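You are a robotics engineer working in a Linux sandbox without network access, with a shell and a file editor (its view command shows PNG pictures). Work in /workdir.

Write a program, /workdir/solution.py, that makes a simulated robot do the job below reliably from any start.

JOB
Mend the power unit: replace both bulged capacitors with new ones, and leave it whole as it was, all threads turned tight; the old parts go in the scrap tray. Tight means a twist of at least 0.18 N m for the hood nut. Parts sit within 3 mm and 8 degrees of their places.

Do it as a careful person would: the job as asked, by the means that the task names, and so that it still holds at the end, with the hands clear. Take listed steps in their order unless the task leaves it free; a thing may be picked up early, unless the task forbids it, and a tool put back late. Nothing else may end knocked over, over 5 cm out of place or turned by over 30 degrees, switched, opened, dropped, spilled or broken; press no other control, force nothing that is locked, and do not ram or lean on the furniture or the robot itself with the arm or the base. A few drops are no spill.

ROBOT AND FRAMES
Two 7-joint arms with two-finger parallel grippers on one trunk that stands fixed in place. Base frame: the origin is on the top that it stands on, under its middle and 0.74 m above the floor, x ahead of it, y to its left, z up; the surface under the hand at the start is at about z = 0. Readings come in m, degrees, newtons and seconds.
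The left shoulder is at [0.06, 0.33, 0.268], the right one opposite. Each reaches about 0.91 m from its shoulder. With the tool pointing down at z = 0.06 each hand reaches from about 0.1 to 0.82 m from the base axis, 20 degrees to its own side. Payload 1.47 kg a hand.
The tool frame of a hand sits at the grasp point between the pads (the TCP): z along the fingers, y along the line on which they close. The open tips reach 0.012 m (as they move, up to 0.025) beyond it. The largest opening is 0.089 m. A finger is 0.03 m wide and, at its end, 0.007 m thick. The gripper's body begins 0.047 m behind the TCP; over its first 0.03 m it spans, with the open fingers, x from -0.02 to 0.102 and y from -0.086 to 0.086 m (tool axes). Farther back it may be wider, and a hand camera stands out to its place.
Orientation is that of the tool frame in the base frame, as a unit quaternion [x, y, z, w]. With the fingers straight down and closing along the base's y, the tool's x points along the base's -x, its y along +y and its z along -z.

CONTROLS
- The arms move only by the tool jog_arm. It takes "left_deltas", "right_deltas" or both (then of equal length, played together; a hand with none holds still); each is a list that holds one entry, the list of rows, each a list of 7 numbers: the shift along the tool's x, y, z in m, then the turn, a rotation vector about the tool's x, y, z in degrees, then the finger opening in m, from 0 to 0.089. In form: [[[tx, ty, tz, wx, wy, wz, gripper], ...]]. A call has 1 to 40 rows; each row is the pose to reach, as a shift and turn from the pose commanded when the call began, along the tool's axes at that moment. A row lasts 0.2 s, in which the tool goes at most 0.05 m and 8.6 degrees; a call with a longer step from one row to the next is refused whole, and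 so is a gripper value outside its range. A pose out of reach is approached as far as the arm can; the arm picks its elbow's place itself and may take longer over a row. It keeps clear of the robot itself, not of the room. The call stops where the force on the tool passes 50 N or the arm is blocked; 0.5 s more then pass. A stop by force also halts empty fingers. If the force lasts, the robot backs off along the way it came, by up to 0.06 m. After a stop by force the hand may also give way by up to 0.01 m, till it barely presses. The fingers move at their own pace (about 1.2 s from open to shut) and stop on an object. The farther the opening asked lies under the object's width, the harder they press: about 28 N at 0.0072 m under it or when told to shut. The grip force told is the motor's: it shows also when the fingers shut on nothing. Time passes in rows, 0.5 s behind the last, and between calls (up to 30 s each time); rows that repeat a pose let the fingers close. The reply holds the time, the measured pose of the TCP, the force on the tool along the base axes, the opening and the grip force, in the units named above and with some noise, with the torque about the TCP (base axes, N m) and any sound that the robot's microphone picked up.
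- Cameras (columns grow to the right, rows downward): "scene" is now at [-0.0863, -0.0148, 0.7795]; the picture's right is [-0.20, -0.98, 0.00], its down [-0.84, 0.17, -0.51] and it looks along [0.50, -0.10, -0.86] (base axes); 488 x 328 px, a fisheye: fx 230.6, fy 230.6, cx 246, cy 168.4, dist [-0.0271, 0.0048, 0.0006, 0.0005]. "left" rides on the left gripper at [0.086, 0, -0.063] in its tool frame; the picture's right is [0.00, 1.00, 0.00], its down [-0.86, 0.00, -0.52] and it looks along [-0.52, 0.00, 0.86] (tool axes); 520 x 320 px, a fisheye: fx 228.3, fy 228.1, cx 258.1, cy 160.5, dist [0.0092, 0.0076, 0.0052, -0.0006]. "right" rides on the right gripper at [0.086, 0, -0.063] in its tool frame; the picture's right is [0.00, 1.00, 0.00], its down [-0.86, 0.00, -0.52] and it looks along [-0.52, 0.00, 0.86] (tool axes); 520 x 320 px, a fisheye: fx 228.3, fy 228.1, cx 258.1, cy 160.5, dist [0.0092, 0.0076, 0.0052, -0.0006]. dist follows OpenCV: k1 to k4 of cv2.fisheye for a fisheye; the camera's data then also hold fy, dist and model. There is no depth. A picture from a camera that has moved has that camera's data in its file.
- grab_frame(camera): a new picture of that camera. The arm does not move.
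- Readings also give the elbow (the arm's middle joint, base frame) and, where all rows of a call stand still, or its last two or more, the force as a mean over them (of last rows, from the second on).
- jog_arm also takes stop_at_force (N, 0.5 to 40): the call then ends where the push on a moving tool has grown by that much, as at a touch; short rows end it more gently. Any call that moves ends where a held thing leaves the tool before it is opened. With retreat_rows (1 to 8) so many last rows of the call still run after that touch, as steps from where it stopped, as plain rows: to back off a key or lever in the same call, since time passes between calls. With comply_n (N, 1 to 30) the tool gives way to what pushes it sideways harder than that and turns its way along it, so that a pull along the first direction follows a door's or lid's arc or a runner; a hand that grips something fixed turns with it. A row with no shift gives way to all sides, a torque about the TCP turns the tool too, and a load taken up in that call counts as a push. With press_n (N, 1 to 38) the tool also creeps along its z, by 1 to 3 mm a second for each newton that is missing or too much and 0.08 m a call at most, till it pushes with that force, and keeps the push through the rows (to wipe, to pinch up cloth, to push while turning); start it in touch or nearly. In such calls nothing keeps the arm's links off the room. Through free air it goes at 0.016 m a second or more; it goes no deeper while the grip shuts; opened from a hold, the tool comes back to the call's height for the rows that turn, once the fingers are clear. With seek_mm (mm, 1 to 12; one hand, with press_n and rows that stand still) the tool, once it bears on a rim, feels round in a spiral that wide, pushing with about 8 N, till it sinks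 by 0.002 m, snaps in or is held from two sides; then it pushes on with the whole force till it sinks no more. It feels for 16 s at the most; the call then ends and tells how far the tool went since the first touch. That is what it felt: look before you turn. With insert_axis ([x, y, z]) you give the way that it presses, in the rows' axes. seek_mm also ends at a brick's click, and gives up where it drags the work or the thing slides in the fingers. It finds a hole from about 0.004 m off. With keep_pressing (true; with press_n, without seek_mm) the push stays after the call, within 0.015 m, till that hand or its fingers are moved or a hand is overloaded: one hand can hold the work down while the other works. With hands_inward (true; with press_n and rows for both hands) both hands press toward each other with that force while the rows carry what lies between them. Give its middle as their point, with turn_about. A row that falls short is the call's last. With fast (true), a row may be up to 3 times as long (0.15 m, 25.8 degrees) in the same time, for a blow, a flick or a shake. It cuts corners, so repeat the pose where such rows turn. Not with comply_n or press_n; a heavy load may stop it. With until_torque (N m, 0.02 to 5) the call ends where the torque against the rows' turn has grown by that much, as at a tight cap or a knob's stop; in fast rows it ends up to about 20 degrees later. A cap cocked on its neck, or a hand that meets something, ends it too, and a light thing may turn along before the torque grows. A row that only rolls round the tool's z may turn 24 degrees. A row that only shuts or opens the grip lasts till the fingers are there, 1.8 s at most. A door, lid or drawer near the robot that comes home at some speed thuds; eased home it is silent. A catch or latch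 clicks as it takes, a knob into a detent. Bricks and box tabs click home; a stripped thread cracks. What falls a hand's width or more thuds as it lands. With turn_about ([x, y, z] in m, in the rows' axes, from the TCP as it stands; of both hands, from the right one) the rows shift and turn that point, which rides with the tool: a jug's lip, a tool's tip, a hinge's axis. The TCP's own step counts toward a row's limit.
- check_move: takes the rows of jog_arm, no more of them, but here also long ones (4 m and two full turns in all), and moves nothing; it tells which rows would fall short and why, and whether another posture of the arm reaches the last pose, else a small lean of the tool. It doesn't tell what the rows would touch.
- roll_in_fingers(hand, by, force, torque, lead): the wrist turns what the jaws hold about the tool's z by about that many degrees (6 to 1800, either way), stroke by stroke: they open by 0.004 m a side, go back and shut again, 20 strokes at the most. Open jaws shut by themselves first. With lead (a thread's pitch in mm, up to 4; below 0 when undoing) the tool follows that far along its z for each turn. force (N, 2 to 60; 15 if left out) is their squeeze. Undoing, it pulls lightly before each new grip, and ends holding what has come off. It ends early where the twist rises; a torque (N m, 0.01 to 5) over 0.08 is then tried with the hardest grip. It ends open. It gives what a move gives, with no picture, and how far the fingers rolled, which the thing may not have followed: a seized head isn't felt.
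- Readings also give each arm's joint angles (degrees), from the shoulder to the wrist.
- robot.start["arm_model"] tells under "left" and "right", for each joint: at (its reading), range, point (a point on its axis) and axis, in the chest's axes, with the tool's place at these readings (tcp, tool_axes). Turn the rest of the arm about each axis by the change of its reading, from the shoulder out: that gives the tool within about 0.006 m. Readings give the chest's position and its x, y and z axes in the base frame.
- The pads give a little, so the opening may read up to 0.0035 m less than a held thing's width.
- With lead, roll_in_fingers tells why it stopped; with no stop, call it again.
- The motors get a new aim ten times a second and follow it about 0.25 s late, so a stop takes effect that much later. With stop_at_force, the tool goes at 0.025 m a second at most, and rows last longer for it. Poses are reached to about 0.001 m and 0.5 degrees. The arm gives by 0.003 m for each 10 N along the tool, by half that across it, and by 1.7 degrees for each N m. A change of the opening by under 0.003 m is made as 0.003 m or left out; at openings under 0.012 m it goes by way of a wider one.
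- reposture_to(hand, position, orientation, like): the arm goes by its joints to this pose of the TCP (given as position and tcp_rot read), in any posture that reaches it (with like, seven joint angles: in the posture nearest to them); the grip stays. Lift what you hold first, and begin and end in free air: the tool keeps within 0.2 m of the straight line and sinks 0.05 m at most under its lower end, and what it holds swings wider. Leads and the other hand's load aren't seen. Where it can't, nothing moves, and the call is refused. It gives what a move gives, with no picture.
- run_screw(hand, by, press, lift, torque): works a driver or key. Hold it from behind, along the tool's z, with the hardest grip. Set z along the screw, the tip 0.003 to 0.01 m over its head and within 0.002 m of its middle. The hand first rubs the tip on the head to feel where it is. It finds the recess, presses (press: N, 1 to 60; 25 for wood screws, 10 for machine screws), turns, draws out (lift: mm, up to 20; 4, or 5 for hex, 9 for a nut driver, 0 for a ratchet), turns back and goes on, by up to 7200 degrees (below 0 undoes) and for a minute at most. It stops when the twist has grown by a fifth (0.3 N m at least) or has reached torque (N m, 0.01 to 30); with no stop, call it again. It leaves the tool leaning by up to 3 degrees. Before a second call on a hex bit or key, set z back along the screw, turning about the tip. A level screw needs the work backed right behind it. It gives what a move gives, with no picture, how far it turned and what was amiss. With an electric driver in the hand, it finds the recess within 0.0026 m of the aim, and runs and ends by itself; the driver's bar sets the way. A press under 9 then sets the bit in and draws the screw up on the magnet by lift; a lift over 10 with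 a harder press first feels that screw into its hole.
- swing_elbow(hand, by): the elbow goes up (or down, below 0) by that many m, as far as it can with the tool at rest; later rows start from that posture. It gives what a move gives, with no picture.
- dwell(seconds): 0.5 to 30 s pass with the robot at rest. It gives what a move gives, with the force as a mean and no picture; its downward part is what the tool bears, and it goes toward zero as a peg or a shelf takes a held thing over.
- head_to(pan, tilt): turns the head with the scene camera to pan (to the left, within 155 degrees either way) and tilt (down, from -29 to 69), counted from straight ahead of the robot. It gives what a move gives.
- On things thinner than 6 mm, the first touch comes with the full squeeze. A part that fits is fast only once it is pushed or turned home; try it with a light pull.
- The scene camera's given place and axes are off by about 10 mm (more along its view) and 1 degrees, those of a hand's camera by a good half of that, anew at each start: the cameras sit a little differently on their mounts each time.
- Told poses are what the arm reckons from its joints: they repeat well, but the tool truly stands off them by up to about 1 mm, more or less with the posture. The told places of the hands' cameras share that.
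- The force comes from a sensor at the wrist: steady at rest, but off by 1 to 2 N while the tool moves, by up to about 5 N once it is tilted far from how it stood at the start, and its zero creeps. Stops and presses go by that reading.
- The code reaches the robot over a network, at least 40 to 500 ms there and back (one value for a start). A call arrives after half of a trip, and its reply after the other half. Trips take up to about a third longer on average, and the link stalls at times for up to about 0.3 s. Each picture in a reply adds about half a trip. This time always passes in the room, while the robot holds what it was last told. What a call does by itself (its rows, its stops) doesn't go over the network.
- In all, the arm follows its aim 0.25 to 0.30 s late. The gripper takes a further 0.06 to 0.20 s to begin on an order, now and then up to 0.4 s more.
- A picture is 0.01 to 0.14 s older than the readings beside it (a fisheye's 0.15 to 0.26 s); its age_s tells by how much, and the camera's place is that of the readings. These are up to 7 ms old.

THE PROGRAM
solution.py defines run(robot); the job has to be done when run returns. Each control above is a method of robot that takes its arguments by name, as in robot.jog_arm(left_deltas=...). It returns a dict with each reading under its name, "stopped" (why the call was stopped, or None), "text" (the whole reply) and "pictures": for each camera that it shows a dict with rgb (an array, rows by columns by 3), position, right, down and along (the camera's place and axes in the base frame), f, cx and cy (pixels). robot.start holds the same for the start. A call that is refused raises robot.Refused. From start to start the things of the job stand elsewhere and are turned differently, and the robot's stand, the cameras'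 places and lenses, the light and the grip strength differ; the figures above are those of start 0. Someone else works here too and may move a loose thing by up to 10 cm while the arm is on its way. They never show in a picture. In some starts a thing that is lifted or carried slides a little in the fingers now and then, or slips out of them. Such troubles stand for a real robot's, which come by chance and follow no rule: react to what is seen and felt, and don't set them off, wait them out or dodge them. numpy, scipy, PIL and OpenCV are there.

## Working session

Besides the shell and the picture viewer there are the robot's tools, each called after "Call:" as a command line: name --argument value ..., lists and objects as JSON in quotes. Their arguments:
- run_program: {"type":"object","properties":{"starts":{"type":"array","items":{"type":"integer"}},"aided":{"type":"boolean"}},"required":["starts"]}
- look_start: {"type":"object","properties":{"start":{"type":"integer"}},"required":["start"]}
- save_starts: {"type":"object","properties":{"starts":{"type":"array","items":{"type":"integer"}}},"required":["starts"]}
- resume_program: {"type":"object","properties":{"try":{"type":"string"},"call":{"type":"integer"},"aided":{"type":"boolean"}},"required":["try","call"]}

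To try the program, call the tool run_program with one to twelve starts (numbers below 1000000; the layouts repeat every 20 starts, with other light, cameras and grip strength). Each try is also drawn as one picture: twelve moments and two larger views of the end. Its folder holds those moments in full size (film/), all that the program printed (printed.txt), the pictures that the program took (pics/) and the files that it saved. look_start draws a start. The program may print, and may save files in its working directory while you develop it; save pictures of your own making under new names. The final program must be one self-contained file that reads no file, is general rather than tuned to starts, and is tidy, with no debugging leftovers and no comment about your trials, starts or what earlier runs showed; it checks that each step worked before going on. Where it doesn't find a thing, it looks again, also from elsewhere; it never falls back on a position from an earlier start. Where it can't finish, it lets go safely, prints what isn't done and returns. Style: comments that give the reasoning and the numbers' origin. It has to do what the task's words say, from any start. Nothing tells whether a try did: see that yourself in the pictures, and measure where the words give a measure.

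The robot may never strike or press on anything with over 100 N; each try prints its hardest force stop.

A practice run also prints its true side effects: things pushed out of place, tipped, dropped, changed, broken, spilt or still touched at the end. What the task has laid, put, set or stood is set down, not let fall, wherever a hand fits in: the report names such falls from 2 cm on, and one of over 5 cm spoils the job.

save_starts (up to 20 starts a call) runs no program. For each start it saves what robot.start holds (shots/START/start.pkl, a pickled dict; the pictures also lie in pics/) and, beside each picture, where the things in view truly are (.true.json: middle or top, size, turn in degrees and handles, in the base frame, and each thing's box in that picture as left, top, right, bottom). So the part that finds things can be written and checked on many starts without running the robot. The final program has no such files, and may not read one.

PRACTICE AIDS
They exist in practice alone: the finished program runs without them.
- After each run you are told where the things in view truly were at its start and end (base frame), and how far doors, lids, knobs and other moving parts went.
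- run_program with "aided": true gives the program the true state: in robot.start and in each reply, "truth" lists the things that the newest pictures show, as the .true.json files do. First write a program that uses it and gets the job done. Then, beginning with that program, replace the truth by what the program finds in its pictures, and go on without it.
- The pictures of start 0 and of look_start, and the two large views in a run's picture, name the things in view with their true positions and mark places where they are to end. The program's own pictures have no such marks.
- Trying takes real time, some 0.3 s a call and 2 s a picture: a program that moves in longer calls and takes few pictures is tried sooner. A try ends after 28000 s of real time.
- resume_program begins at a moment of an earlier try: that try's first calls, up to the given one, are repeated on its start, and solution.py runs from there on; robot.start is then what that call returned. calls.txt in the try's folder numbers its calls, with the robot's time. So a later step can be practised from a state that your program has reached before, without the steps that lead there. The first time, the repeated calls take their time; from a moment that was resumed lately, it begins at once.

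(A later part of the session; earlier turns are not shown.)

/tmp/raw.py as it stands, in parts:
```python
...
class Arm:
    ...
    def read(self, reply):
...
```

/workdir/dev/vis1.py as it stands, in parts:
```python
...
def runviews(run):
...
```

```bash
cd /workdir/src; sed -n 561,1080p s5_job.py; cat s6_run.py
```

```text
        arm.holding = None
        return [(arm.aim, 0.034)] + arm.line(arm.aim, start, 0.034) + [(start, 0)], end

    def unscrew(self, nut):
        """Turns the nut off stroke by stroke, till a light pull finds it free; ends holding it."""
        arm = self.arm
        point = self.straddle(nut)
        for stroke in range(14):
            risen = stroke * STROKE / 360 * PITCH
            rows, end = self.wind_up(point + [0, 0, min(risen, THREAD - 0.0005)], 1)
            if arm.play(rows + arm.line(rows[-1][0], end, 0)) or abs(arm.width - nut.width) > 0.004:
                raise Trouble('the nut is not in the fingers')
            if risen > THREAD - PITCH:
                arm.holding, self.load, self.haven = nut.width, nut.name, None
                self.held = Pose([0, 0, nut.above], np.diag([-1.0, 1.0, -1.0]))
                if not arm.feel(raised(end, 0.006), 5, stride=0.0015):
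                    return
        raise Trouble('the nut does not come free')

    def run_down(self, nut):
        """Turns the nut on stroke by stroke; returns whether it came tight."""
        arm = self.arm
        point = self.straddle(nut) + [0, 0, 0.001]
        zero = arm.torque[2]
        for stroke in range(14):
            rows, end = self.wind_up(point, -1)
            if arm.play(rows) or abs(arm.width - nut.width) > 0.004:
                raise Trouble('the nut is not in the fingers')
            stopped = arm.play(arm.line(arm.aim, end, 0), until_torque=0.1)
            self.note('stroke', stroke, arm.aim.yaw - end.yaw, arm.force, arm.torque)
            if stopped and arm.aim.yaw - end.yaw > 45 and self.twist_home(zero) > TIGHT:
                return True
        return False

    def twist_home(self, zero):
        """Turns a seated nut on; returns the twist that three readings have reached.

        A stop lets the wrist spring back, so it goes in small steps without one.  The reading
        jitters, and swells and fades as the pads ride over the knurl; they slip at about
        0.4 N m, which spares the thread."""
        arm, twists = self.arm, [0, 0, 0]
        for _ in range(20):
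            arm.play([(arm.aim._replace(yaw=arm.aim.yaw - 3), 0)] * 3)
            twists.append(arm.torque[2] - zero)
            if sorted(twists)[-3] > TIGHT + 0.04:
                break
        self.note('twists', zero, twists[3:])
        return sorted(twists)[-3]

    def tighten(self, nut):
        """A crossed thread is tight too, so the fingertips then feel whether the nut is down."""
        arm = self.arm
        if nut.name in self.loose:
            self.put_back(nut)
        tight = self.run_down(nut)
        down = arm.aim._replace(p=at_height(arm.aim.p, HOOD_Z + NUT_H + REACH_OF_TIPS))
        arm.fingers(nut.opening)
        arm.go(raised(down, 0.010))
        arm.fingers(0.014)
        proud = self.lower(down)
        self.note('proud', proud * 1000)
        arm.go(raised(down, 0.025))
        if not tight or proud > THREAD / 2:
            self.take_off(nut)
            raise Trouble(f'the {nut.name} did not run true on its thread')

    # ------------------------------------------------------------------------ loose capacitors

    def cap_in(self, views, point, reach):
        """The capacitor that best explains the views near the point, with its top the right way."""
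        floors = [TRAY_FLOOR_Z] if self.in_tray(point) else [floor for floor in self.floors(point, 0.02) if floor <= MAT_Z]
        floors += [HOLDER_Z] * over(point, holder_blocks(self.holder), 0.012)
        states = [(floor + CAP_R, turns) for floor in floors for turns in LYING_GROUPS]
        states += [(HOLDER_Z + CAP_H / 2, STANDING_TURNS), (floors[0] + CAP_H / 2, UPENDED_TURNS)]
        match = best_of(fit(views, CAP, search(view, CAP, at_height(point, z), reach, turns)[0].pose, rise=0.006, tilt=8)
                        for z, turns in states for view in views)
        cap = match.pose
        if stands(cap):
            return match
        # One end may lie up on something.
        across = np.cross(cap.R[:, 2], [0, 0, 1])
        tipped = [Rotation.from_rotvec(across * angle, degrees=True).as_matrix() @ cap.R for angle in (-14, 14, -28, 28)]
        tipped = [search(view, CAP, at_height(cap.p, floors[0] + CAP_R + abs(R[2, 2]) * CAP_H / 2), 0.008, [R])[0].pose
                  for R in tipped for view in views]
        match = best_of([match] + [fit(views, CAP, pose, rise=0.006, tilt=8) for pose in tipped])
        cap = match.pose
        self.note('free', match.quality, cap.p * 1000, cap.R[:, 2])
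        if abs(cap.R[2, 2]) < np.sin(np.radians(10)):
            # A smaller slope cannot be told from above, and nothing here is thin enough to cause it.
            floor = min(floors, key=lambda floor: abs(floor + CAP_R - cap.p[2]))
            cap = fit(views, CAP, Pose(at_height(cap.p, floor + CAP_R), lying(heading(cap.R[:, 2]), -heading(cap.R[2])))).pose
        ends = [pins_show(views, cap, end) for end in (-1, 1)]
        self.note('pins', ends)
        if ends[1] > ends[0]:
            cap = fit(views, CAP, cap @ Pose(R=turn('x', 180))).pose
        return match._replace(pose=cap)

    def cap_guesses(self, view, place):
        """What might be loose capacitors in a view, the likeliest first."""
        states = [(MAT_Z + CAP_R, [lying(towards, roll) for towards in range(0, 180, 15) for roll in (0, 60, -60, 180)], sum(LYING_GROUPS, [])),
                  (HOLDER_Z + CAP_H / 2, STANDING_TURNS[::3], STANDING_TURNS), (MAT_Z + CAP_H / 2, UPENDED_TURNS[::3], UPENDED_TURNS)]
        guesses, found = [], []
        for z, rough, fine in states:
            poses = [match.pose for match in scan(view, CAP, at_height(place, z), 0.15, rough) if self.could_be_loose(view, match.pose)][:8]
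            poses += [search(view, CAP, pose.p, 0.008, fine)[0].pose for pose in poses]
            guesses += [fit([view], CAP, pose, rise=0.003, tilt=5) for pose in poses]
        for match in sorted(guesses, key=lambda match: -match.evidence):
            if match.quality > 0.45 and all(apart(match.pose.p, other.pose.p) > 0.022 for other in found):
                found.append(match)
        return found

    def could_be_loose(self, view, cap):
        """Leaves out the unit, the leaflet and the dark fingers."""
        sight = view.tool.local(cap.p) - self.mount.p
        return not self.over_unit(cap.p) and -sight[0] < 0.72 * sight[2] and self.site.local(cap.p)[0] < LEAFLET_X - 0.01

    def loose_caps(self, bulged):
        """Looks further and further round; yields each find with a close view of it."""
        def order(cap):
            """First what looks the right kind; then what was last handled, or else stands ready."""
            unlike = (streaked([view], cap) > 0.05) != bulged
            return unlike, apart(cap.p, near) if 'capacitor' in self.loose else not self.in_holder(cap, 0.008)

        self.locate_tray()
        view, tried = self.locate_holder(), []
        near = at_height(self.loose.get('capacitor', self.holder).p, HOLDER_Z)
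        for count, place in enumerate(self.places_round(near)):
            if count or apart(place, self.holder.p) > 0.02:
                view = self.look_at(place, z=0.16)
            # What is in the tray stays there, unless it is a new one.
            guesses = [guess for guess in self.cap_guesses(view, place) if not self.in_tray(guess.pose.p)
                       or not bulged and guess.quality > 0.6 and streaked([view], guess.pose) < 0.05]
            self.note('guesses', [(round(g.quality, 2), round(g.evidence), np.round(g.pose.p * 1000), round(streaked([view], g.pose), 2)) for g in guesses])
            for guess in sorted(guesses, key=lambda guess: order(guess.pose))[:3]:
                if all(apart(point, guess.pose.p) > 0.01 for point in tried):
                    tried.append(guess.pose.p)
                    # Two close views at right angles give the whole pose, but one may be against the light.
                    views = [self.look_at(guess.pose.p, self.side_yaw(guess.pose.p) + more, 0.125) for more in (90, 0)]
                    match = self.cap_in(views, guess.pose.p, 0.02)
                    brown = streaked(views, match.pose)
                    self.note('cap', match.quality, match.pose.p * 1000, match.pose.R[:, 2], match.pose.yaw, brown)
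                    # A shadow along a wall looks like one too, but would lie partly in the wall.
                    if match.quality > 0.44 and brown < 0.5 and (brown > 0.07) == bulged and self.could_be_loose(views[1], match.pose) \
                            and clearance(match.pose(CAP_BODY), self.blocks()) > -0.005:
                        yield match._replace(quality=max(match.quality, (match.quality + guess.quality) / 2)), views[1]

    def find_loose(self, bulged):
        """A loose capacitor, old or new, and the blocks round it.

        Shadows match by up to 0.55, and so may a capacitor in shade: such a find is the last resort.
        So is a standing one that the fingers could not get at, for the other may be in their way."""
        finds = []
        for (cap, quality, _), view in self.loose_caps(bulged):
            if stands(cap) and any(apart(cap.p, place) < 0.006 for place, _ in self.moves):
                quality = min(quality, 0.59)
            if quality > 0.5:
                finds.append((quality, cap, view))
            if quality > 0.6:
                break
        if not finds:
            raise Trouble('no such capacitor is to be found')
        _, cap, view = max(finds, key=lambda find: find[0])
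        if upright(cap):                                                # its stripe does not show from above
            cap = turned_to(cap, self.side_yaw(cap.p) + 180)
        self.loose['capacitor'] = cap
        others = [other.pose for other in self.cap_guesses(view, cap.p) if apart(other.pose.p, cap.p) > 0.02 and other.quality > 0.7]
        return cap, self.blocks() + [cap_block(other) for other in others]

    def in_holder(self, cap, within=0.004):
        return upright(cap) and any(apart(cap.p, self.holder([0, y, 0])) < within for y in HOLES)

    def take_standing(self, cap):
        """Grips a standing capacitor from above, with the camera on its stripe if the wrist can."""
        arm, views = self.arm, []
        for _ in range(4):
            self.travel(Stance(cap.p + [0, 0, CAP_ABOVE + 0.04], arm.easy_yaw(cap.p, cap.yaw + 180)), 0.037)
            views.append(self.look())
            guess = search(views[-1], CAP, cap.p, 0.005, [cap.R @ R for R in STANDING_TURNS])[0].pose
            guess = turned_to(guess, stripe_heading(views, guess))
            if self.in_holder(guess, 0.006):                            # then it rests on its flat underside
                match = fit(views, CAP, level(guess.p, self.holder.p[2] + CAP_H / 2, guess.yaw))
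            else:
                match = fit(views, CAP, guess, rise=0.003, tilt=4)
            self.note('standing', match.quality, match.pose.p * 1000, match.pose.yaw, guess.yaw)
            if fit(views[-1:], CAP, match.pose).quality < 0.4:
                raise Trouble('the capacitor is no longer where it was seen')
            turned, cap = wrap(match.pose.yaw - cap.yaw), match.pose
            if abs(turned) < 15:
                break
        stance = Stance(cap([0, 0, CAP_ABOVE]), arm.easy_yaw(cap.p, cap.yaw + 180))
        self.untried(cap, 'grip')
        arm.go(raised(stance, 0.03), exact=True)
        self.grip('capacitor', cap, stance, 2 * CAP_R)
        self.moves.clear()
        return cap

    def untried(self, cap, move):
        """Notes a move; False if it was made before on a capacitor in that place, so in vain."""
        if any(move == earlier and apart(cap.p, place) < 0.006 for place, earlier in self.moves):
            return False
        self.moves.append((cap.p, move))
        return True

    def take_lying(self, cap, blocks, leaning):
        """Grips a lying capacitor across its body if the fingers have room; returns whether they had.

        leaning: the hand leans 20 degrees towards its top, so that at 70 it would stand upright."""
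        if stands(cap):
            return not leaning and self.take_anyhow(cap, blocks)
        arm = self.arm
        towards, pitch = heading(cap.R[:, 2]), np.degrees(np.arcsin(cap.R[2, 2]))
        yaw = arm.easy_yaw(cap.p, towards + 180, 360 if leaning else 180)
        grasps = side_grasps(cap, yaw, pitch - 20, (0.006, 0.011, 0.003)) if leaning else side_grasps(cap, yaw, 0.0, (0, 0.008, -0.008))
        room, stance, opening = roomiest(grasps, blocks)
        self.note('room', leaning, room, wrap(yaw - towards, 180), opening)
        above = Stance(at_height(cap.p, TRAVEL_Z), yaw)
        if abs(wrap(yaw - towards, 180)) > 1 or room < 0.002 or not arm.reaches(above, raised(stance, 0.05), stance) \
                or not self.untried(cap, 'leaning grip' if leaning else 'grip'):
            return False
        self.travel(above, opening)
        arm.go(raised(stance, 0.05))
        match = fit([self.look()], CAP, cap, tilt=1)
        self.note('pregrasp', match.quality, (match.pose.p - cap.p) * 1000)
        if match.quality < 0.15 or apart(match.pose.p, cap.p) > 0.003:  # it is in the hand's shade
            raise Trouble('the capacitor is no longer where it was seen')
        arm.go(raised(stance, 0.03), exact=True)
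        self.grip('capacitor', cap, stance, 2 * CAP_R)
        self.moves.clear()
        arm.go(raised(stance, 0.05), above)
        return True

    def take_anyhow(self, cap, blocks):
        """Lifts a capacitor in any pose if the fingers have room; returns whether they had."""
        room, stance, opening = roomiest(any_grasps(cap, heading(cap.R[:, 2])), blocks)
        self.note('fish', room, stance and (stance.p - cap.p) * 1000, stance and stance.yaw, opening)
        if room < 0.0005 or not self.untried(cap, 'grip'):
            return False
        stance = stance._replace(yaw=self.arm.easy_yaw(stance.p, stance.yaw, 180))
        self.travel(stance._replace(p=at_height(stance.p, cap_block(cap).top.p[2] + 0.010 + REACH_OF_TIPS)), opening, exact=True)
        self.grip('capacitor', cap, stance, 2 * CAP_R)
        if self.arm.lift(0.155):
            raise Trouble('the fallen capacitor is caught')
        self.moves.clear()
        return True

    def drag_clear(self, cap, blocks):
        """Slides a hemmed-in capacitor to where the fingers fit, their tips riding on its back."""
        arm = self.arm
        yaw = arm.easy_yaw(cap.p, heading(cap.R[:, 2]), 180)
        rides = [(Stance(cap.p + turn('z', yaw) @ [along, aside, 0.011 + REACH_OF_TIPS], yaw), 0.012)
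                 for aside in (0, 0.003, -0.003) for along in (0, 0.008, -0.008, 0.016, -0.016)]
        room, stance, _ = roomiest(rides, blocks)
        if room < 0:                                                    # then crosswise, by friction alone
            stance = roomiest(rides + [(rides[0][0]._replace(yaw=arm.easy_yaw(cap.p, yaw + 90, 180)), 0.012)], blocks)[1]
        outline = cap_block(cap)
        body = at_height(outline.top.p, cap.p[2]) + chop(rectangle(outline.half_x, outline.half_y, 0), 0.004)[:, 0] @ outline.top.R.T
        hand = tool_pose(stance)(gripper_points(0.012))

        def squeeze(points, shift):
            way = min(clearance(points + shift * share, blocks) for share in (0.2, 0.4, 0.6, 0.8, 1))
            return max(min(clearance(points, blocks), 0.002) - way, 0)

        def merit(shift):
            room = roomiest(side_grasps(Pose(cap.p + shift, cap.R), yaw, 0, [0]), blocks)[0]
            spare = min(clearance(body + shift, blocks), 0.018)
            return room + spare / 5 - 3 * (squeeze(body, shift) + squeeze(hand, shift)) - np.linalg.norm(shift) / 100

        shifts = [outline.top.R @ turn('z', angle) @ [length, 0, 0] for length in (0.015, 0.03, 0.045, 0.06) for angle in range(0, 360, 30)]
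        shifts = sorted((shift for shift in shifts if not self.over_unit(cap.p) or self.over_unit(cap.p + shift, -0.01)), key=merit, reverse=True)
        shift = next((shift for shift in shifts if self.untried(cap, ('drag', heading(shift) // 60))), shifts[0])
        self.note('drag', shift * 1000, (stance.p - cap.p) * 1000)
        self.travel(stance._replace(p=at_height(stance.p, outline.top.p[2] + 0.010 + REACH_OF_TIPS)), 0.012, exact=True)
        if arm.feel(raised(stance, -0.004), 3, stride=0.002):
            arm.play(arm.line(arm.aim, arm.aim._replace(p=arm.aim.p + shift), 0.012, 0.003), press_n=5)
            arm.aim = arm.aim._replace(p=arm.pose.p)
        arm.go(raised(arm.aim, 0.04))
        self.loose['capacitor'] = Pose(cap.p + shift, cap.R)

    def cap_in_unit(self):
        """The pose of a capacitor that has fallen on the circuit board, or None.

        It may lean in any way among the other parts, so it is looked at from four sides."""
        self.sight_unit()
        views, near = [], self.loose['capacitor'].p
        for _ in range(2):
            point = self.unit(np.clip(self.unit.local(near), [-0.03, -0.08, TRAVEL_Z], [0.03, 0.08, TRAVEL_Z]))
            for yaw in self.arm.middle_yaw(point) + np.array([-135, -45, 45, 135]):
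                self.travel(Stance(point, yaw), 0.089)
                views.append(self.look())
            cap, hidden = stray_cap(views, self.unit, unit_blocks(self.unit, self.filled))
            self.note('stray', hidden, self.unit.local(cap.p) * 1000, cap.R[:, 2])
            if hidden < 100:
                return None
            if apart(cap.p, near) < 0.045:
                break
            near = cap.p
        self.loose['capacitor'] = cap
        return cap

    def fish_out(self):
        """Lifts a fallen capacitor out of the unit; returns whether there was one."""
        for _ in range(5):
            cap = 'capacitor' in self.loose and self.over_unit(self.loose['capacitor'].p, 0.05) and self.cap_in_unit()
            if not cap or self.take_anyhow(cap, self.blocks()):
                return bool(cap)
            self.drag_clear(cap, self.blocks())
        raise Trouble('the fallen capacitor cannot be gripped')

    # ------------------------------------------------------------------------ old capacitors

    def socket(self, y):
        """A seated capacitor's pose in the unit's frame; every stripe faces the same end."""
        return level([0, y], BOARD_Z + CAP_H / 2, -90)

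    def tell_bulged(self):
        self.sight_unit()
        views = [self.look_at(self.unit([0, y, BOARD_Z + CAP_H]), self.unit.yaw + 180, 0.15) for y in (0.044, -0.044)]
        stains = {y: stained(views, self.unit @ self.socket(y)) for y in SOCKETS}
        self.note('stains', stains)
        ranked = sorted(SOCKETS, key=stains.get, reverse=True)
        if stains[ranked[1]] < 2 * stains[ranked[2]] + 0.05:
            raise Trouble('it is not clear which capacitors are bulged')
        self.bulged = sorted(ranked[:2])
        self.scrapped = self.tray_share(self.locate_tray())

    def tray_floor(self, x=0.0, y=0.0):
        return self.tray @ Pose([x, y, TRAY_FLOOR_Z - TRAY_Z])

    def tray_share(self, view):
        share = covered(view, self.tray_floor(), 0.04, 0.056)
        self.note('tray share', share)
        return share

    def tray_gained(self):
        """Whether one more capacitor lies in the tray; each hides a tenth of its floor or more."""
        share = self.tray_share(self.locate_tray())
        if share < self.scrapped + 0.04:
            return False
        self.scrapped = share
        self.loose.pop('capacitor', None)
        return True

    def pull(self, y, bulged=True):
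        """Draws a capacitor straight out of its socket, which takes about 9 N."""
        arm = self.arm
        self.travel(Stance(self.unit([0, y, 0.108]), self.unit.yaw + 90), 0.035)
        view = self.look()
        self.check_unit(view)
        cap = self.unit @ self.socket(y)
        self.note('old', fit([view], CAP, cap).quality, stained([view], cap))
        if bulged and stained([view], cap) < 0.2:
            if 'capacitor' in self.loose:                               # it came out before it slipped
                self.filled.discard(y)
            raise Moved('the bulged capacitor is not where it was')
        stance = Stance(cap.p + [0, 0, CAP_ABOVE], cap.yaw + 180)
        arm.descend(raised(stance, 0.03), exact=True)
        self.grip('capacitor', cap, stance, 2 * CAP_R)
        if arm.feel(raised(stance, 0.02), 25, stride=0.003):
            raise Trouble('the capacitor does not come out')
        self.filled.discard(y)

    def retrieve(self):
        """Picks up an old capacitor that has fallen beside the unit."""
        for _ in range(4):
            cap, blocks = self.find_loose(bulged=True)
            if upright(cap):
                return self.take_standing(cap)
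            if self.take_lying(cap, blocks, leaning=False):
                return cap
            self.drag_clear(cap, blocks)
        raise Trouble('the fallen capacitor cannot be gripped')

    def scrap(self):
        """Sets the held capacitor down on the barer half of the tray's floor."""
        arm = self.arm
        self.travel(Stance(at_height(self.tray.p, 0.155), self.side_yaw(self.tray.p)), over=0.155)
        view = self.locate_tray()
        spot = min((self.tray_floor(y=y) for y in (0.029, -0.029)), key=lambda spot: covered(view, spot, 0.035, 0.02))
        cap = arm.pose @ self.held
        on_pins = cap.R[2, 2] > 0.94
        yaw = arm.easy_yaw(spot.p, spot.yaw + 90 * on_pins, 180)
        point = spot.p + [0, 0, resting_height(cap)]
        if on_pins:
            # It cannot stand on its pins and tips over to its left, so it is given room there.
            point -= 0.02 * (tool_pose(Stance(point, yaw)) @ self.held).R[:, 1]
        stance = stance_for(self.held, point, yaw, 0.0)
        self.travel(raised(stance, 0.02))
        self.lower(stance, 0.008)
        self.note('scrap', arm.pose.p[2] - stance.p[2])
        self.loose['capacitor'] = self.release(0.036)

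    def remove_cap(self, index):
        y = self.bulged[index]
        if y in self.filled:
            self.pull(y)
        elif self.tray_gained():
            return
        elif not self.fish_out():
            self.retrieve()
        self.scrap()
        if not self.tray_gained():
            raise Trouble('the old capacitor is not in the tray')

    # ------------------------------------------------------------------------ new capacitors

    def stand_in_holder(self, blocks):
        """Stands the held capacitor in a free hole of the holder; returns its pose there."""
        arm = self.arm
        view = self.locate_holder()
        holes = [self.holder @ Pose([0, y, 0]) for y in HOLES]
        self.note('holes', [fit([view], HOLE, hole).quality for hole in holes])
        holes = sorted((hole.p + [0, 0, CAP_H / 2] for hole in holes if fit([view], HOLE, hole).quality > 0.6),
                       key=lambda hole: -apart(hole, self.unit.p))
        leaning = stance_for(self.held, np.zeros(3), 0).lean > 30
        yaws = LEANING_YAWS if leaning else [self.unit.yaw - 90 - yaw_in_hand(self.held)]
        cap = self.lean_down([stance_for(self.held, hole, arm.easy_yaw(hole, yaw)) for hole in holes for yaw in yaws], blocks, 0.036)
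        self.loose['capacitor'] = level(cap.p, holes[0][2], cap.yaw)
        return self.loose['capacitor']

    def lay_aside(self):
        """Lays the held capacitor down where it can be taken with a leaning hand."""
        arm = self.arm
        spot = self.free_spot(self.site @ level([-0.135, -0.08], MAT_Z, 0), 0.035, 0.04)
        lean = 40.0 * (self.held.R[2, 2] > 0.8)                         # on its flat top it tips only beyond 32 degrees
        cap = tool_pose(Stance(np.zeros(3), 0.0, lean)) @ self.held
        yaw = arm.easy_yaw(spot.p, self.site.yaw - 90 - heading(cap.R[:, 2]))
        stance = stance_for(self.held, spot.p + [0, 0, resting_height(cap)], yaw, lean)
        self.travel(raised(stance, 0.014))
        self.lower(stance, MAT_Z + 0.004)
        self.note('aside', arm.pose.p[2] - stance.p[2])
        self.loose['capacitor'] = self.release(0.036)

    def standing_spare(self):
        """Finds a spare and, if it lies, stands it in the holder."""
        for _ in range(6):
            cap, blocks = self.find_loose(bulged=False)
            if upright(cap):
                return cap, blocks
            if self.take_lying(cap, blocks, leaning=True):
                return self.stand_in_holder(blocks), blocks
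            if self.take_lying(cap, blocks, leaning=False):
                self.lay_aside()
            else:
                self.drag_clear(cap, blocks)
        raise Trouble('no spare capacitor could be stood up')

    def take_spare(self):
        """Ends with a new capacitor held from above, its stripe towards the camera."""
        cap, blocks = self.standing_spare()
        for _ in range(3):
            cap = self.take_standing(cap)
            if self.in_holder(cap) and abs(wrap(yaw_in_hand(self.held) - 180)) < 10:
                self.haven = cap.p, self.arm.aim.yaw
                return
            cap = self.stand_in_holder(blocks)
        raise Trouble('the spare capacitor cannot be gripped square')

    def install_cap(self, index):
        y = self.bulged[index]
        seat = self.socket(y)
        self.sight_unit()
        if y in self.filled:                                            # an earlier try left it there askew
            self.pull(y, bulged=False)
            self.stand_in_holder(self.blocks())
        elif self.fish_out():
            self.lay_aside()
        self.take_spare()
        self.recheck(HELD_CAP, self.look())
        self.travel(raised(self.seat_stance(HELD_CAP, seat), 0.06), over=0.155)
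        self.arm.descend(raised(self.seat_stance(HELD_CAP, seat), PIN_H + 0.006))
        self.mate(HELD_CAP, seat, PIN_H, 18)                            # the pins slide from 10 N on
        self.release(0.035, 0.04)
        self.filled.add(y)
        self.loose.pop('capacitor', None)
        match = fit([self.look()], CAP, self.unit @ seat, rise=0.004, tilt=3)
        self.note('new', match.quality, (self.unit.local(match.pose.p) - seat.p) * 1000, match.pose.yaw - self.unit.yaw, match.pose.R[:2, 2] * 57.3)
        if match.quality < 0.35 or np.linalg.norm(self.unit.local(match.pose.p) - seat.p) > 0.004:
            raise Trouble('the new capacitor does not sit right')

    # ------------------------------------------------------------------------ all of it

    def park_right_arm(self):
        """Out to its own side, turning with the shoulder so that the wrist stays as it is."""
        arm = Arm(self.robot, 'right')
        up = Stance(np.array([0.3, arm.aim.p[1], 0.36]), arm.aim.yaw)
        arm.go(arm.aim._replace(p=at_height(arm.aim.p, 0.36)), up, Stance(np.array([0.2, -0.6, 0.36]), arm.aim.yaw - 90))

    def withdraw(self):
        """High over the front of the unit."""
        self.travel(Stance(self.site([-0.02, -0.05, 0.22]), self.site.yaw + 90))

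    def attempt(self, step, *arguments, tries=8):
        """Runs a step, which must be able to start from whatever an earlier try left behind."""
        moved = False
        for left in reversed(range(tries)):
            try:
                if self.site and abs(self.arm.joints[2]) > 30:          # straight moves let the elbow wander
                    self.withdraw()
                    self.arm.straighten()
                if moved:
                    self.sight_unit()
                return step(*arguments)
            except (Trouble, self.robot.Refused) as trouble:
                print(f'{step.__name__.replace("_", " ")}: {trouble}')
                moved = isinstance(trouble, Moved)
                self.let_go()
                if not left:
                    raise

    def steps(self):
        """(what, how, with what), in the leaflet's order."""
        return [('clear the right arm away', self.park_right_arm), ('find the unit', self.find_unit),
                *[(f'take the {part.name} off', self.take_off, part) for part in (*NUTS, HOOD_PART, BAR_PART)],
                ('tell the bulged capacitors', self.tell_bulged),
                *[(f'scrap bulged capacitor {k + 1}', self.remove_cap, k) for k in range(2)],
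                *[(f'fit new capacitor {k + 1}', self.install_cap, k) for k in range(2)],
                *[(f'put the {part.name} back', self.put_back, part) for part in (BAR_PART, HOOD_PART, *NUTS)],
                *[(f'tighten the {nut.name}', self.tighten, nut) for nut in NUTS],
                ('withdraw the hand', self.withdraw)]


def run(robot):
    job = Job(robot)
    steps = job.steps()
    for done, (_, step, *arguments) in enumerate(steps):
        try:
            job.attempt(step, *arguments)
        except Exception as error:                                      # whatever it was, the hand must end clear
            job.let_go()
            print(f'Stopped: {error}.  Not done: ' + ', '.join(what for what, *_ in steps[done:]) + '.')
            return
    print('Done: both capacitors are replaced, the old ones are in the tray and the nuts are tight.')
```

```bash
cd /workdir/src; cat hooks.py d_fault.py d_all.py; cat ../mk.sh ../final.sh; cat ../dev/vis1.py ../dev/ed.py ../dev/lg.sh ../dev/pv.py
```

```text
# ---------------------------------------------------------------------------- DEV HOOKS
import sys, pickle, base64, zlib, traceback, time
np.set_printoptions(suppress=True, linewidth=250, precision=2)
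def _f(x):
    if isinstance(x, (float, np.floating)): return f'{x:.4g}' if abs(x) < 0.1 else f'{x:.2f}'
    if isinstance(x, dict): return '{' + ', '.join(f'{k}: {_f(v)}' for k, v in x.items()) + '}'
    if isinstance(x, (list, tuple)): return '(' + ', '.join(_f(v) for v in x) + ')'
    return str(x)
class Spy:
    def __init__(s, robot, n0=0):
        s._r, s.start, s.Refused, s.n, s.t, s.truth, s.seen = robot, robot.start, robot.Refused, n0, 0, None, {}
    def __getattr__(s, name):
        def call(**kw):
            r = getattr(s._r, name)(**kw); s.n += 1
            s.t = r.get('time_s', s.t)
            assert s.t < CAP_T, 'time cap'
            if r.get('truth'): s.truth = r['truth']
            side = 'right' if 'right_deltas' in kw else 'left'
            opt = {k: v for k, v in kw.items() if not k.endswith('deltas')}
            extra = [l for l in r['text'].split('\n') if not l.startswith(('left_', 'right_', 'time_s', 'chest', 'head pan', 'stopped', 'taken', 'truth'))]
            if name == 'check_move': print(f'  [{s.n}] check', r['text'][:150].replace('\n', ' '))
            elif name == 'grab_frame': print(f'  [{s.n}] t={s.t} pic')
            else:
                R = Rotation.from_quat(r[side + '_tcp_rot']).as_matrix()
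                rows = len(kw[side + '_deltas'][0]) if side + '_deltas' in kw else ''
                print(f"  [{s.n}] t={s.t} {side[0]}{rows} {opt or ''} p={np.round(np.array(r[side+'_position'])*1000,1)} yaw={heading(R[:,1])-90:.1f} lean={np.degrees(np.arctan2(R[2,0],-R[2,2])):.1f} F={r[side+'_contact_force']} Tz={r[side+'_wrist_torque'][2]} w={r[side+'_gripper_width']} q={np.round(r[side+'_joint angles']).astype(int)} {'STOP ' + str(r['stopped'])[:90] if r['stopped'] else ''}", *[e[:160] for e in extra])
            sys.stdout.flush()
            return r
        return call
Job.note = lambda self, *w: print('*', *[_f(x) for x in w])
_look, _views = Job.look, []
def _spied_look(self):
    v = _look(self)
    _views.append(dict(n=self.robot.n, tool=(v.tool.p, v.tool.R), mount=(self.mount.p, self.mount.R), truth=self.robot.truth,
                       unit=self.unit and (self.unit.p, self.unit.R), w=self.arm.width))
    pickle.dump(_views, open('views.pkl', 'wb'))
    return v
Job.look = _spied_look
def _pack(x):
    if isinstance(x, Pose): return ('@P', x.p.tolist(), x.R.tolist())
    if isinstance(x, Stance): return ('@S', x.p.tolist(), float(x.yaw), float(x.lean))
    if isinstance(x, np.ndarray): return ('@A', x.tolist())
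    if isinstance(x, np.generic): return x.item()
    if isinstance(x, dict): return {k: _pack(v) for k, v in x.items()}
    if isinstance(x, list): return [_pack(v) for v in x]
    if isinstance(x, tuple): return ('@T', [_pack(v) for v in x])
    return x
def _unpack(x):
    if isinstance(x, tuple) and x and x[0] == '@P': return Pose(x[1], np.array(x[2]))
    if isinstance(x, tuple) and x and x[0] == '@S': return Stance(np.array(x[1]), x[2], x[3])
    if isinstance(x, tuple) and x and x[0] == '@A': return np.array(x[1])
    if isinstance(x, tuple) and x and x[0] == '@T': return tuple(_unpack(v) for v in x[1])
    if isinstance(x, dict): return {k: _unpack(v) for k, v in x.items()}
    if isinstance(x, list): return [_unpack(v) for v in x]
    return x
def checkpoint(job, k):
    st = dict(step=k, n=job.robot.n, job=_pack({a: b for a, b in job.__dict__.items() if a not in ('robot', 'arm')}),
              arm=_pack({a: getattr(job.arm, a) for a in ('aim', 'opening', 'holding')}))
    open('states.txt', 'a').write(repr(st) + '\n')
def restore(robot, st):
    job = Job.__new__(Job); job.robot = robot; job.arm = Arm(robot, 'left')
    job.__dict__.update(_unpack(st['job'])); job.arm.__dict__.update(_unpack(st['arm']))
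    return job
STATE, TRIES, CAP_T = None, 3, 1400
def dev_run(robot, body):
    out = sys.stdout; sys.stdout = open('log.txt', 'w'); msg = 'END ok'
    print('*', __import__('os').getcwd())
    spy = Spy(robot, STATE['n'] if STATE else 0)
    try:
        body(restore(spy, STATE) if STATE else Job(spy))
    except Exception as e:
        traceback.print_exc(file=sys.stdout); msg = f'END {type(e).__name__} {e}'[:200]
    print(msg, spy.t); sys.stdout.close(); sys.stdout = out
    print(msg, spy.t, [l.strip()[:70] for l in open('log.txt') if l[0] not in ' *=ETD<\n'][:6])
START = int(__import__('os').getcwd().split('start')[-1]) if 'start' in __import__('os').getcwd() else -1
def do_steps(job, which=range(99)):
    for k, (name, step, *args) in enumerate(job.steps()):
        if k not in which or STATE and k < STATE['step']: continue
        print('==', k, name, job.robot.t); checkpoint(job, k)
        job.attempt(step, *args, tries=TRIES)
    checkpoint(job, 99)
CAP_T, TRIES = 2200, 6
def body(job):
    rng = np.random.default_rng(START + 7)
    w = np.array([1.5, 1.5, 1, 1, 0.2, 0.2, 1, 1, 1, 1, 1.5, 1.5])
    targets = set(rng.choice([2, 3, 4, 5, 7, 8, 9, 10, 11, 12, 13, 14], 4, replace=False, p=w / w.sum()).tolist())
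    print('* targets', targets)
    arm, play, now = job.arm, job.arm.play, [0]
    def faulty(rows, **options):
        length = np.linalg.norm(rows[-1][0].p - arm.aim.p)
        if now[0] in targets and job.load and arm.holding and length > 0.03 and len(rows) < 33 and rng.random() < 0.5 and 'press_n' not in options:
            k = int(rng.integers(0, len(rows)))
            if rows[k][0].p[2] > 0.08:
                targets.discard(now[0])
                print('== DROP', job.load, np.round(job.unit.local(rows[k][0].p) * 1000))
                rows = rows[:k] + [(rows[k][0], arm.holding + 0.012), (rows[k][0], arm.holding + 0.012), (rows[k][0], 0)]
                play(rows, **options)
                arm.holding = None
                raise Dropped('the part slipped out of the fingers')
        return play(rows, **options)
    arm.play = faulty
    for k in range(99):
        if k < len(job.steps()):
            now[0] = k; do_steps(job, [k])
def run(robot): dev_run(robot, body)
def run(robot): dev_run(robot, do_steps)
#!/bin/bash
# usage: mk.sh driver.py [run step]
cd /workdir/src
cat s1_base.py s2_vision.py s3_arm.py s4_hand.py s5_job.py hooks.py "$1" > ../solution.py
if [ -n "$2" ]; then
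  L=$(grep "^{'step': $3," ../runs/$2/states.txt | tail -1); echo "STATE = $L" >> ../solution.py; echo "$L" | cut -c1-30
fi
python3 -c "import ast;ast.parse(open('/workdir/solution.py').read())"
#!/bin/bash
# builds the final solution.py: no hooks, no notes
cd /workdir/src
cat s1_base.py s2_vision.py s3_arm.py s4_hand.py s5_job.py s6_run.py > /tmp/raw.py
python3 - <<'P'
import ast
s=open('/tmp/raw.py').read(); L=s.split('\n'); drop=set()
for n in ast.walk(ast.parse(s)):
    if isinstance(n,ast.Expr) and isinstance(n.value,ast.Call) and getattr(n.value.func,'attr','')=='note': drop|=set(range(n.lineno-1,n.end_lineno))
    if isinstance(n,ast.FunctionDef) and n.name=='note': drop|=set(range(n.lineno-1,n.end_lineno+1))
out='\n'.join(l for i,l in enumerate(L) if i not in drop).rstrip('\n')+'\n'
ast.parse(out); assert 'note(' not in out
open('/workdir/solution.py','w').write(out); print(out.count('\n'),'lines; longest',max(map(len,out.split('\n'))))
P
import pickle, glob, json, time, sys
exec(open('/workdir/src/s1_base.py').read()); exec(open('/workdir/src/s2_vision.py').read())
def save(name, im): cv2.imwrite('/workdir/view/'+name+'.png', np.clip(im,0,255).astype(np.uint8)[...,::-1])
def shots(d): return [pickle.load(open(f,'rb')) for f in sorted(glob.glob(f'/workdir/runs/{d}/shot_*.pkl'))]
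_a=np.arctan2(0.5175,0.8557)
M0=Pose([0.086,0,-0.063],np.array([[0,-np.cos(_a),-np.sin(_a)],[1,0,0],[0,-np.sin(_a),np.cos(_a)]]))
def campose(p):
    u,_,vt=np.linalg.svd(np.column_stack([p['right'],p['down'],p['along']])); return Pose(p['position'],u@vt)
def mkview(s,mount=M0):
    t=campose(s['pic'])@M0.inverse()
    if 'p' in s: t.p=np.array(s['p'])
    return View(s['pic'],t,mount,0.089)
def load(f):
    j=json.load(open(f.replace('.png','.json'))); j['rgb']=cv2.imread(f)[...,::-1].copy(); return dict(pic=j)
def draw(view,shape,pose,sc=4,half=50,im=None,size=None):
    c=view.pixels(pose.p); 
    if size: sc=size/(2*half)
    Mx=np.array([[-sc,0,sc*(half+c[0])],[0,-sc,sc*(half+c[1])]])
    n=int(2*half*sc)
    im=cv2.warpAffine(255*(view.rgb/255)**0.7,Mx,(n,n),flags=cv2.INTER_CUBIC)
    im=np.clip(im,0,255).astype(np.uint8)
    for a,b in view.pixels(pose(shape.edges(pose.local(view.eye.p))))@Mx[:,:2].T+Mx[:,2]:
        m=(a+b)/2; cv2.circle(im,tuple(int(v*16) for v in m),16,(0,255,0),-1,cv2.LINE_AA,4)
    return im
def grid(ims,cols):
    h=max(i.shape[0] for i in ims); w=max(i.shape[1] for i in ims)
    ims=[np.pad(i,((0,h-i.shape[0]),(0,w-i.shape[1]),(0,0))) for i in ims]; ims+=[ims[0]*0]*(-len(ims)%cols)
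    return np.vstack([np.hstack(ims[i:i+cols]) for i in range(0,len(ims),cols)])
def tr(s,name): return [t for t in s['truth'] if t['name']==name and 'centre' in t]
for _f in ('s3_arm','s4_hand','s5_job'): exec(open(f'/workdir/src/{_f}.py').read())
np.set_printoptions(suppress=True, linewidth=200, precision=2)
def runviews(run):
    vs=pickle.load(open(f'/workdir/runs/{run}/views.pkl','rb'))
    fs=sorted(glob.glob(f'/workdir/runs/{run}/pics/*_left.png'),key=lambda f:int(f.split('/')[-1].split('_')[0]))
    fs=[f for f in fs if not f.endswith('/000_left.png')]
    pics=[load(f)['pic'] for f in fs]
    out={}; k=0
    for v in vs:
        t=Pose(*v['tool']); e=t(M0.p)
        while k<len(pics) and np.linalg.norm(np.array(pics[k]['position'])-e)>0.004: k+=1
        if k>=len(pics): break
        w=View(pics[k],t,Pose(*v['mount']),v['w']); w.truth=v['truth']; w.unit=v['unit'] and Pose(*v['unit']); w.file=fs[k]; w.w=v['w']; out[v['n']]=w; k+=1
    return out
def fakejob(v,hood_on=True):
    j=Job.__new__(Job); j.unit=v.unit; j.site=v.unit; j.loose={} if hood_on else {"hood":Pose()}; j.mount=v.tool.inverse()@v.eye; j.tray=j.holder=None; j.filled=set(SOCKETS); j.note=lambda *a:print('   *',*a); return j
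import re
def notes(run, key):
    """(n of last picture, line) for notes starting with key"""
    n=0; out=[]
    for l in open(f'/workdir/runs/{run}/log.txt'):
        m=re.match(r'\s*\[(\d+)\] t=\S+ pic',l)
        if m: n=int(m.group(1))
        if l.startswith(key): out.append((n,l.strip()))
    return out
def step_views(run,k):
    on=False; out=[]
    for l in open(f'/workdir/runs/{run}/log.txt'):
        if l.startswith('== '): on=l.split()[1]==str(k)
        m=re.match(r'\s*\[(\d+)\] t=\S+ pic',l)
        if m and on: out.append(int(m.group(1)))
    return out
def full(view,shape,pose,sc=2):
    im=cv2.resize(255*(view.rgb/255)**0.7,None,fx=sc,fy=sc,interpolation=cv2.INTER_CUBIC); im=np.clip(im,0,255).astype(np.uint8)
    if shape:
        pc=pose(shape.edges(pose.local(view.eye.p))).mean(1)
        for m,s in zip((view.pixels(pc)+0.5)*sc-0.5,view.shows(pc)): cv2.circle(im,tuple(int(v*16) for v in m),16,(0,255,0) if s else (255,0,255),-1,cv2.LINE_AA,4)
    return im
FLIP=np.diag([-1.0,1.0,-1.0])
def sub(f, old, new, count=1):
    p='/workdir/src/'+f; s=open(p).read()
    assert s.count(old)>=1, ('missing', old[:60])
    assert count!=1 or s.count(old)==1, ('ambiguous', old[:60])
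    open(p,'w').write(s.replace(old,new))
def cut(f, a, b, new):
    p='/workdir/src/'+f; s=open(p).read()
    assert s.count(a)==1, ('start', s.count(a), a[:60])
    i=s.index(a); j=s.index(b,i+1) if b else len(s)
    open(p,'w').write(s[:i]+new+s[j:])
#!/bin/bash
# compact log view: lg.sh run [from [to]]
sed -e 's/left joints allow a turn about the tool.s z of: \[[^]]*\]//; s/right joints allow.*//' -e 's/  */ /g' -e 's/, / /g' -e "s/{'stop_at_force': \([0-9.]*\)}/sf\1/" -e 's/STOP stopped in row \([0-9]*\) (left hand): the force on the tool changed by as much as was asked.\{0,8\}/TOUCH r\1/' -e 's/ lean=-\?0\.[0-2]//' /workdir/runs/$1/log.txt | grep -v '^ *\[[0-9]*\] t=[0-9.]* pic' | grep -v '^ *File\|~~\|^  *[a-z]\|^$\|^During' | awk -v a="${2:-0}" -v b="${3:-99999}" '{ if (match($0,/^ *\[[0-9]+\]/)) { n=substr($0,RSTART,RLENGTH); gsub(/[^0-9]/,"",n); n+=0 } if (n>=a+0 && n<=b+0) print }' | { if [ -z "$Q" ]; then sed 's/ q=\[[^]]*\]//'; else cat; fi; } | cut -c1-${W:-260}
# usage: pv.py run n1 n2 ...   (picture numbers = call numbers) -> view/a.png
exec(open('/workdir/dev/vis1.py').read())
ims=[]
for a in sys.argv[1:]:
    if 'start' in a: V=runviews(a); continue
    n=max(k for k in V if k<=int(a)); ims.append(full(V[n],None,None,1.25)); cv2.putText(ims[-1],str(n),(5,20),0,0.6,(255,255,0),2)
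save('a',grid(ims,2))
```

```bash
cd /workdir/src; sed -n 248,296p s5_job.py; cp -r /workdir/src /workdir/src_bak7; cat ../dev/g9.py | head -50
```

```text
                if match.quality > 0.55 and apart(match.pose.p, face.p) < 0.015:
                    return
        raise Trouble('the unit is not where it was')

    def check_unit(self, view):
        """Makes sure from a close view that the unit has not been moved, and follows a small shift."""
        shape, seat = self.unit_face()
        face = self.unit @ seat
        match = fit([view], shape, face, spin=2)
        shift = apart(match.pose.p, face.p)
        self.note('unit', match.quality, (match.pose.p - face.p) * 1000, match.pose.yaw - face.yaw)
        if match.quality < 0.25 or shift > 0.0025:
            raise Moved('the unit has moved')
        if match.quality > 0.5 and shift > 0.001:                       # less is within the view's error
            self.unit = match.pose @ seat.inverse()

    # ------------------------------------------------------------------------ taking and laying down

    def grip(self, name, pose, stance, width):
        """Down from above with open fingers, and shut; the width tells whether the part is there."""
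        arm = self.arm
        if arm.feel(stance, 7) and arm.pose.p[2] > stance.p[2] + 0.004:
            raise Trouble('the fingers met something on the way down')
        arm.fingers(0)
        if not -0.004 < arm.width - width < 0.003:
            raise Trouble(f'the fingers closed on {arm.width:.3f} m instead of {width:.3f} m')
        arm.holding, self.load, self.haven = width, name, None
        self.held = arm.pose.inverse() @ pose
        self.held.p[1] = 0                                              # the closing fingers centre it

    def recheck(self, shape, view):
        """Finds the load in a picture: it may have slid or swung between the fingers.

        One view hardly tells a level shift from a slide down the fingers.  The grip is sure to
        about a millimetre, so more than that is taken for a slide."""
        was = view.tool @ self.held
        shifted = fit([view], shape, was)
        slid = best_of(fit([view], shape, Pose(was.p - [0, 0, by], was.R), shift=0.0001, rise=0.003, tilt=3)
                       for by in np.arange(-0.002, 0.009, 0.002))
        match = preferring(shifted, slid) if apart(shifted.pose.p, was.p) < 0.0015 else preferring(slid, shifted)
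        self.note('held', shifted.quality, (now := view.tool.inverse() @ shifted.pose).p * 1000, yaw_in_hand(now), 'was', self.held.p * 1000, yaw_in_hand(self.held),
                  'free', slid.quality, (free := view.tool.inverse() @ slid.pose).p * 1000, free.R[:2, 2] * 57.3, 'SLID' * (match is slid))
        if match.quality < (0.55 if shape is HOOD else 0.4):            # vents one step out still half match
            raise Trouble(f'the {self.load} does not sit in the fingers as it should')
        self.held = view.tool.inverse() @ match.pose

    def grip_yaws(self, part, pose):
        """Across a long part; round a flat nut, any way."""
        arm = self.arm
exec(open('/workdir/dev/vis1.py').read())
import os
def job_for(run,v,k=9):
    st=[eval(l,{'array':np.array,'np':np}) for l in open(f'/workdir/runs/{run}/states.txt') if l.startswith("{'step': 10,") or l.startswith("{'step': 9,")][-1]['job']
    j=fakejob(v,False); P=lambda x: x and Pose(x[1],np.array(x[2])); j.tray=P(st['tray']); j.load=None; j.note=lambda *a:None
    j.loose={k:P(x) for k,x in st['loose'].items()}; j.holder=P(st['holder']) or j.site@Pose([-0.08,-0.225,HOLDER_Z]); return j
for run in sys.argv[1:]:
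    V=runviews(run)
    for n,l in notes(run,'* cap '):
        x=[float(a) for a in re.findall(r'-?\d+\.?\d*(?:e-\d+)?',l)]; q,p=x[0],np.array(x[1:4])/1000
        vs=[V[m] for m in sorted(V) if m<=n][-2:]
        tru=[np.array(t['centre']) for t in vs[-1].truth if 'capacitor' in t['name'] and 'centre' in t and apart(t['centre'],p)<0.02]
        if not tru: continue
        j=job_for(run,vs[-1]); t=time.time(); m=j.cap_in(vs,p,0.02)
        mid=m.pose([0,0,-0.0032]); e=(mid-tru[0])*1000
        if np.linalg.norm(e)>2.2 or abs(m.quality-q)>0.06: print(run[-3:],n,q,p*1000,'->',round(m.quality,2),m.pose.R[:,2],'err',e,'z',tru[0][2],round(time.time()-t,1),flush=True)
```

```bash
cd /workdir; ls runs | cut -c1-3 | sort | uniq -c | tail -12; python3 - <<'P'
exec(open('/workdir/dev/vis1.py').read())
V=runviews('026_start146'); v=V[277]
print([ (t['name'],t.get('centre')) for t in v.truth if 'cap' in t['name']])
print([t for t in v.truth if 'cap' in t['name']][0])
P
grep -h '^\* cap \|^\* stains\|^\* old' runs/026_start146/log.txt
```

```text
      1 015
      4 016
      1 017
     12 018
     12 019
     12 020
      3 021
     12 022
     12 023
     12 024
      1 025
     12 026
[('capacitor', [0.349, 0.178, 0.043]), ('capacitor', [0.349, 0.222, 0.043]), ('capacitor', [0.319, -0.051, 0.02]), ('capacitor', [0.349, 0.134, 0.043]), ('bulged capacitor', [0.396, -0.067, 0.024]), ('bulged capacitor', [0.381, -0.008, 0.024])]
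{'name': 'capacitor', 'centre': [0.349, 0.178, 0.043], 'size': [0.025, 0.025, 0.047], 'yaw': -90.0, 'tilt': 0, 'foot_top_z': [0.019, 0.066]}
* stains {-0.066: 0, -0.022: 0.62, 0.022: 0, 0.066: 0.62}
* old 0.44 0.61
* old 0.31 0.69
* cap 0.85 [210.   -34.69  20.5 ] [ 0.33  0.94 -0.  ] 160.61 0
* cap 0.75 [318.51 -48.37  20.5 ] [-0.37  0.93  0.  ] 21.91 0.17
* cap 0.67 [318.61 -48.35  20.5 ] [-0.38  0.93  0.  ] 22.32 0.07212
* cap 0.73 [318.31 -48.11  20.5 ] [-0.37  0.93 -0.  ] 21.97 0.12
* cap 0.53 [268.69 -68.54  20.5 ] [-1.    0.01  0.  ] 89.38 0.68
* cap 0.47 [311.21  83.68  20.5 ] [-1.    0.04 -0.  ] -92.12 0.17
* cap 0.45 [277.19   8.9   20.5 ] [-0.  1.  0.] 0.16 0.74
* cap 0.71 [318.38 -48.52  20.5 ] [-0.37  0.93  0.  ] 21.83 0.16
* cap 0.55 [269.34 -67.89  20.5 ] [-1.   -0.01 -0.  ] 90.33 0.70
* cap 0.45 [399.85  84.88  23.24] [ 0.98 -0.03  0.18] -126.23 0.16
* cap 0.43 [277.61  -2.32  20.5 ] [0. 1. 0.] -0.006122 0.75
* cap 0.69 [318.39 -48.14  20.5 ] [-0.37  0.93  0.  ] 21.77 0.09906
* cap 0.73 [318.42 -48.39  20.5 ] [-0.4   0.92  0.  ] 23.29 0.13
* cap 0.50 [268.79 -68.61  20.5 ] [-1.  0.  0.] 89.81 0.62
* cap 0.78 [318.36 -48.25  20.5 ] [-0.36  0.93  0.  ] 21.24 0.19
* cap 0.71 [318.53 -48.18  20.5 ] [-0.37  0.93  0.  ] 21.92 0.09135
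* cap 0.51 [269.01 -68.72  20.5 ] [-1.    0.04  0.  ] 87.92 0.65
* cap 0.45 [311.34  83.59  23.62] [-0.98 -0.    0.21] -34.75 0.21
* cap 0.46 [277.35  -2.02  20.5 ] [0. 1. 0.] -0.07248 0.80
* cap 0.73 [318.88 -49.11  20.5 ] [-0.38  0.93  0.  ] 22.31 0.15
* cap 0.54 [269.39 -68.07  20.5 ] [-1.  0. -0.] 89.96 0.72
* cap 0.46 [401.45  84.45  20.5 ] [ 1.   -0.03  0.  ] -91.59 0.13
* cap 0.43 [269.43   6.14  20.5 ] [-1.  0. -0.] -90.26 0.74
* cap 0.72 [318.5  -48.18  20.5 ] [-0.37  0.93 -0.  ] 21.49 0.15
* cap 0.56 [314.88 -49.37  20.5 ] [-0.37  0.93  0.  ] -158.08 0
* cap 0.74 [318.4  -48.38  20.5 ] [-0.36  0.93 -0.  ] 21.26 0.18
* cap 0.70 [318.42 -48.29  20.5 ] [-0.37  0.93  0.  ] 21.82 0.10
* cap 0.50 [268.48 -68.37  20.5 ] [-1. -0. -0.] 90.10 0.64
* cap 0.45 [311.33  83.58  20.5 ] [-1.    0.02 -0.  ] -91.04 0.17
* cap 0.45 [277.46   8.63  20.5 ] [0. 1. 0.] -0.17 0.69
* cap 0.71 [318.71 -48.94  20.5 ] [-0.39  0.92  0.  ] 23.16 0.10
* cap 0.50 [268.93 -69.24  20.5 ] [-1.    0.01  0.  ] 89.52 0.62
* cap 0.45 [277.57   9.04  20.5 ] [0. 1. 0.] -0.23 0.69
* cap 0.75 [318.55 -48.49  20.5 ] [-0.37  0.93  0.  ] 21.72 0.14
* cap 0.55 [ 406.1  -276.1    22.07] [0.11 0.98 0.18] 1.95 0
* cap 0.54 [ 425.82 -274.92   20.5 ] [-0.15 -0.99 -0.  ] -8.71 0
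* cap 0.58 [ 423.77 -293.9    22.93] [0.16 0.97 0.2 ] 69.61 0
* cap 0.33 [ 424.37 -223.39   31.34] [-0.87 -0.09 -0.49] 84.44 0
* cap 0.49 [406.77 -92.17  20.5 ] [ 1.   -0.02  0.  ] -90.87 0.87
* cap 0.53 [393.93 -92.04  20.5 ] [-1. -0. -0.] -89.87 0.91
* cap 0.48 [270.43 -68.74  20.5 ] [-1.    0.01  0.  ] -90.61 0.71
* cap 0.33 [ 432.79 -232.2    21.78] [-0.96 -0.08 -0.25] -104.14 0
* cap 0.73 [318.49 -48.25  20.5 ] [-0.37  0.93  0.  ] 21.76 0.13
* cap 0.72 [318.38 -48.41  20.5 ] [-0.38  0.93  0.  ] 22.08 0.16
* cap 0.53 [299.35 -54.79  20.5 ] [ 0.01 -1.   -0.  ] 0.41 0.04808
* cap 0.46 [ 109.54 -305.03   12.5 ] [-0.51  0.86  0.  ] 30.92 0
* cap 0.74 [318.61 -48.84  20.5 ] [-0.37  0.93 -0.  ] 21.90 0.09615
* cap 0.51 [ 428.43 -280.43   32.97] [ 0.05  0.98 -0.21] -129.13 0
* cap 0.56 [ 424.59 -289.23   22.84] [0.17 0.95 0.26] 93.80 0
* cap 0.37 [ 427.92 -233.06   12.5 ] [-1.   -0.04 -0.  ] -87.57 0
* cap 0.48 [277.42 -61.33  20.5 ] [ 0.01 -1.    0.  ] 0.64 0.72
* cap 0.29 [ 421.87 -221.69   20.5 ] [-0.98 -0.2  -0.  ] 101.71 0
* cap 0.71 [318.56 -48.45  20.5 ] [-0.37  0.93 -0.  ] 21.79 0.14
* cap 0.73 [318.43 -48.12  20.5 ] [-0.36  0.93  0.  ] 21.37 0.14
* cap 0.53 [ 426.03 -275.27   20.5 ] [0.15 0.99 0.  ] -8.62 0
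* cap 0.57 [ 424.32 -289.72   22.43] [0.17 0.96 0.23] 101.85 0
* cap 0.39 [ 442.48 -330.49   29.15] [-0.02  0.07 -1.  ] -51.23 0.17
* cap 0.32 [ 423.   -221.74   32.71] [ 0.83  0.42 -0.36] 121.76 0
* cap 0.28 [ 419.41 -220.71   12.5 ] [0.97 0.23 0.  ] 103.04 0
* cap 0.70 [318.65 -48.39  20.5 ] [-0.37  0.93  0.  ] 21.80 0.13
* cap 0.73 [318.25 -48.38  20.5 ] [-0.36  0.93  0.  ] 21.33 0.14
* cap 0.38 [274.54 -69.51  27.62] [ 0.05 -0.05 -1.  ] 16.91 0.66
* cap 0.40 [ 100.36 -319.19   20.5 ] [-0.62  0.79  0.  ] -141.88 0
* cap 0.70 [318.31 -48.25  20.5 ] [-0.37  0.93  0.  ] 21.77 0.08173
```

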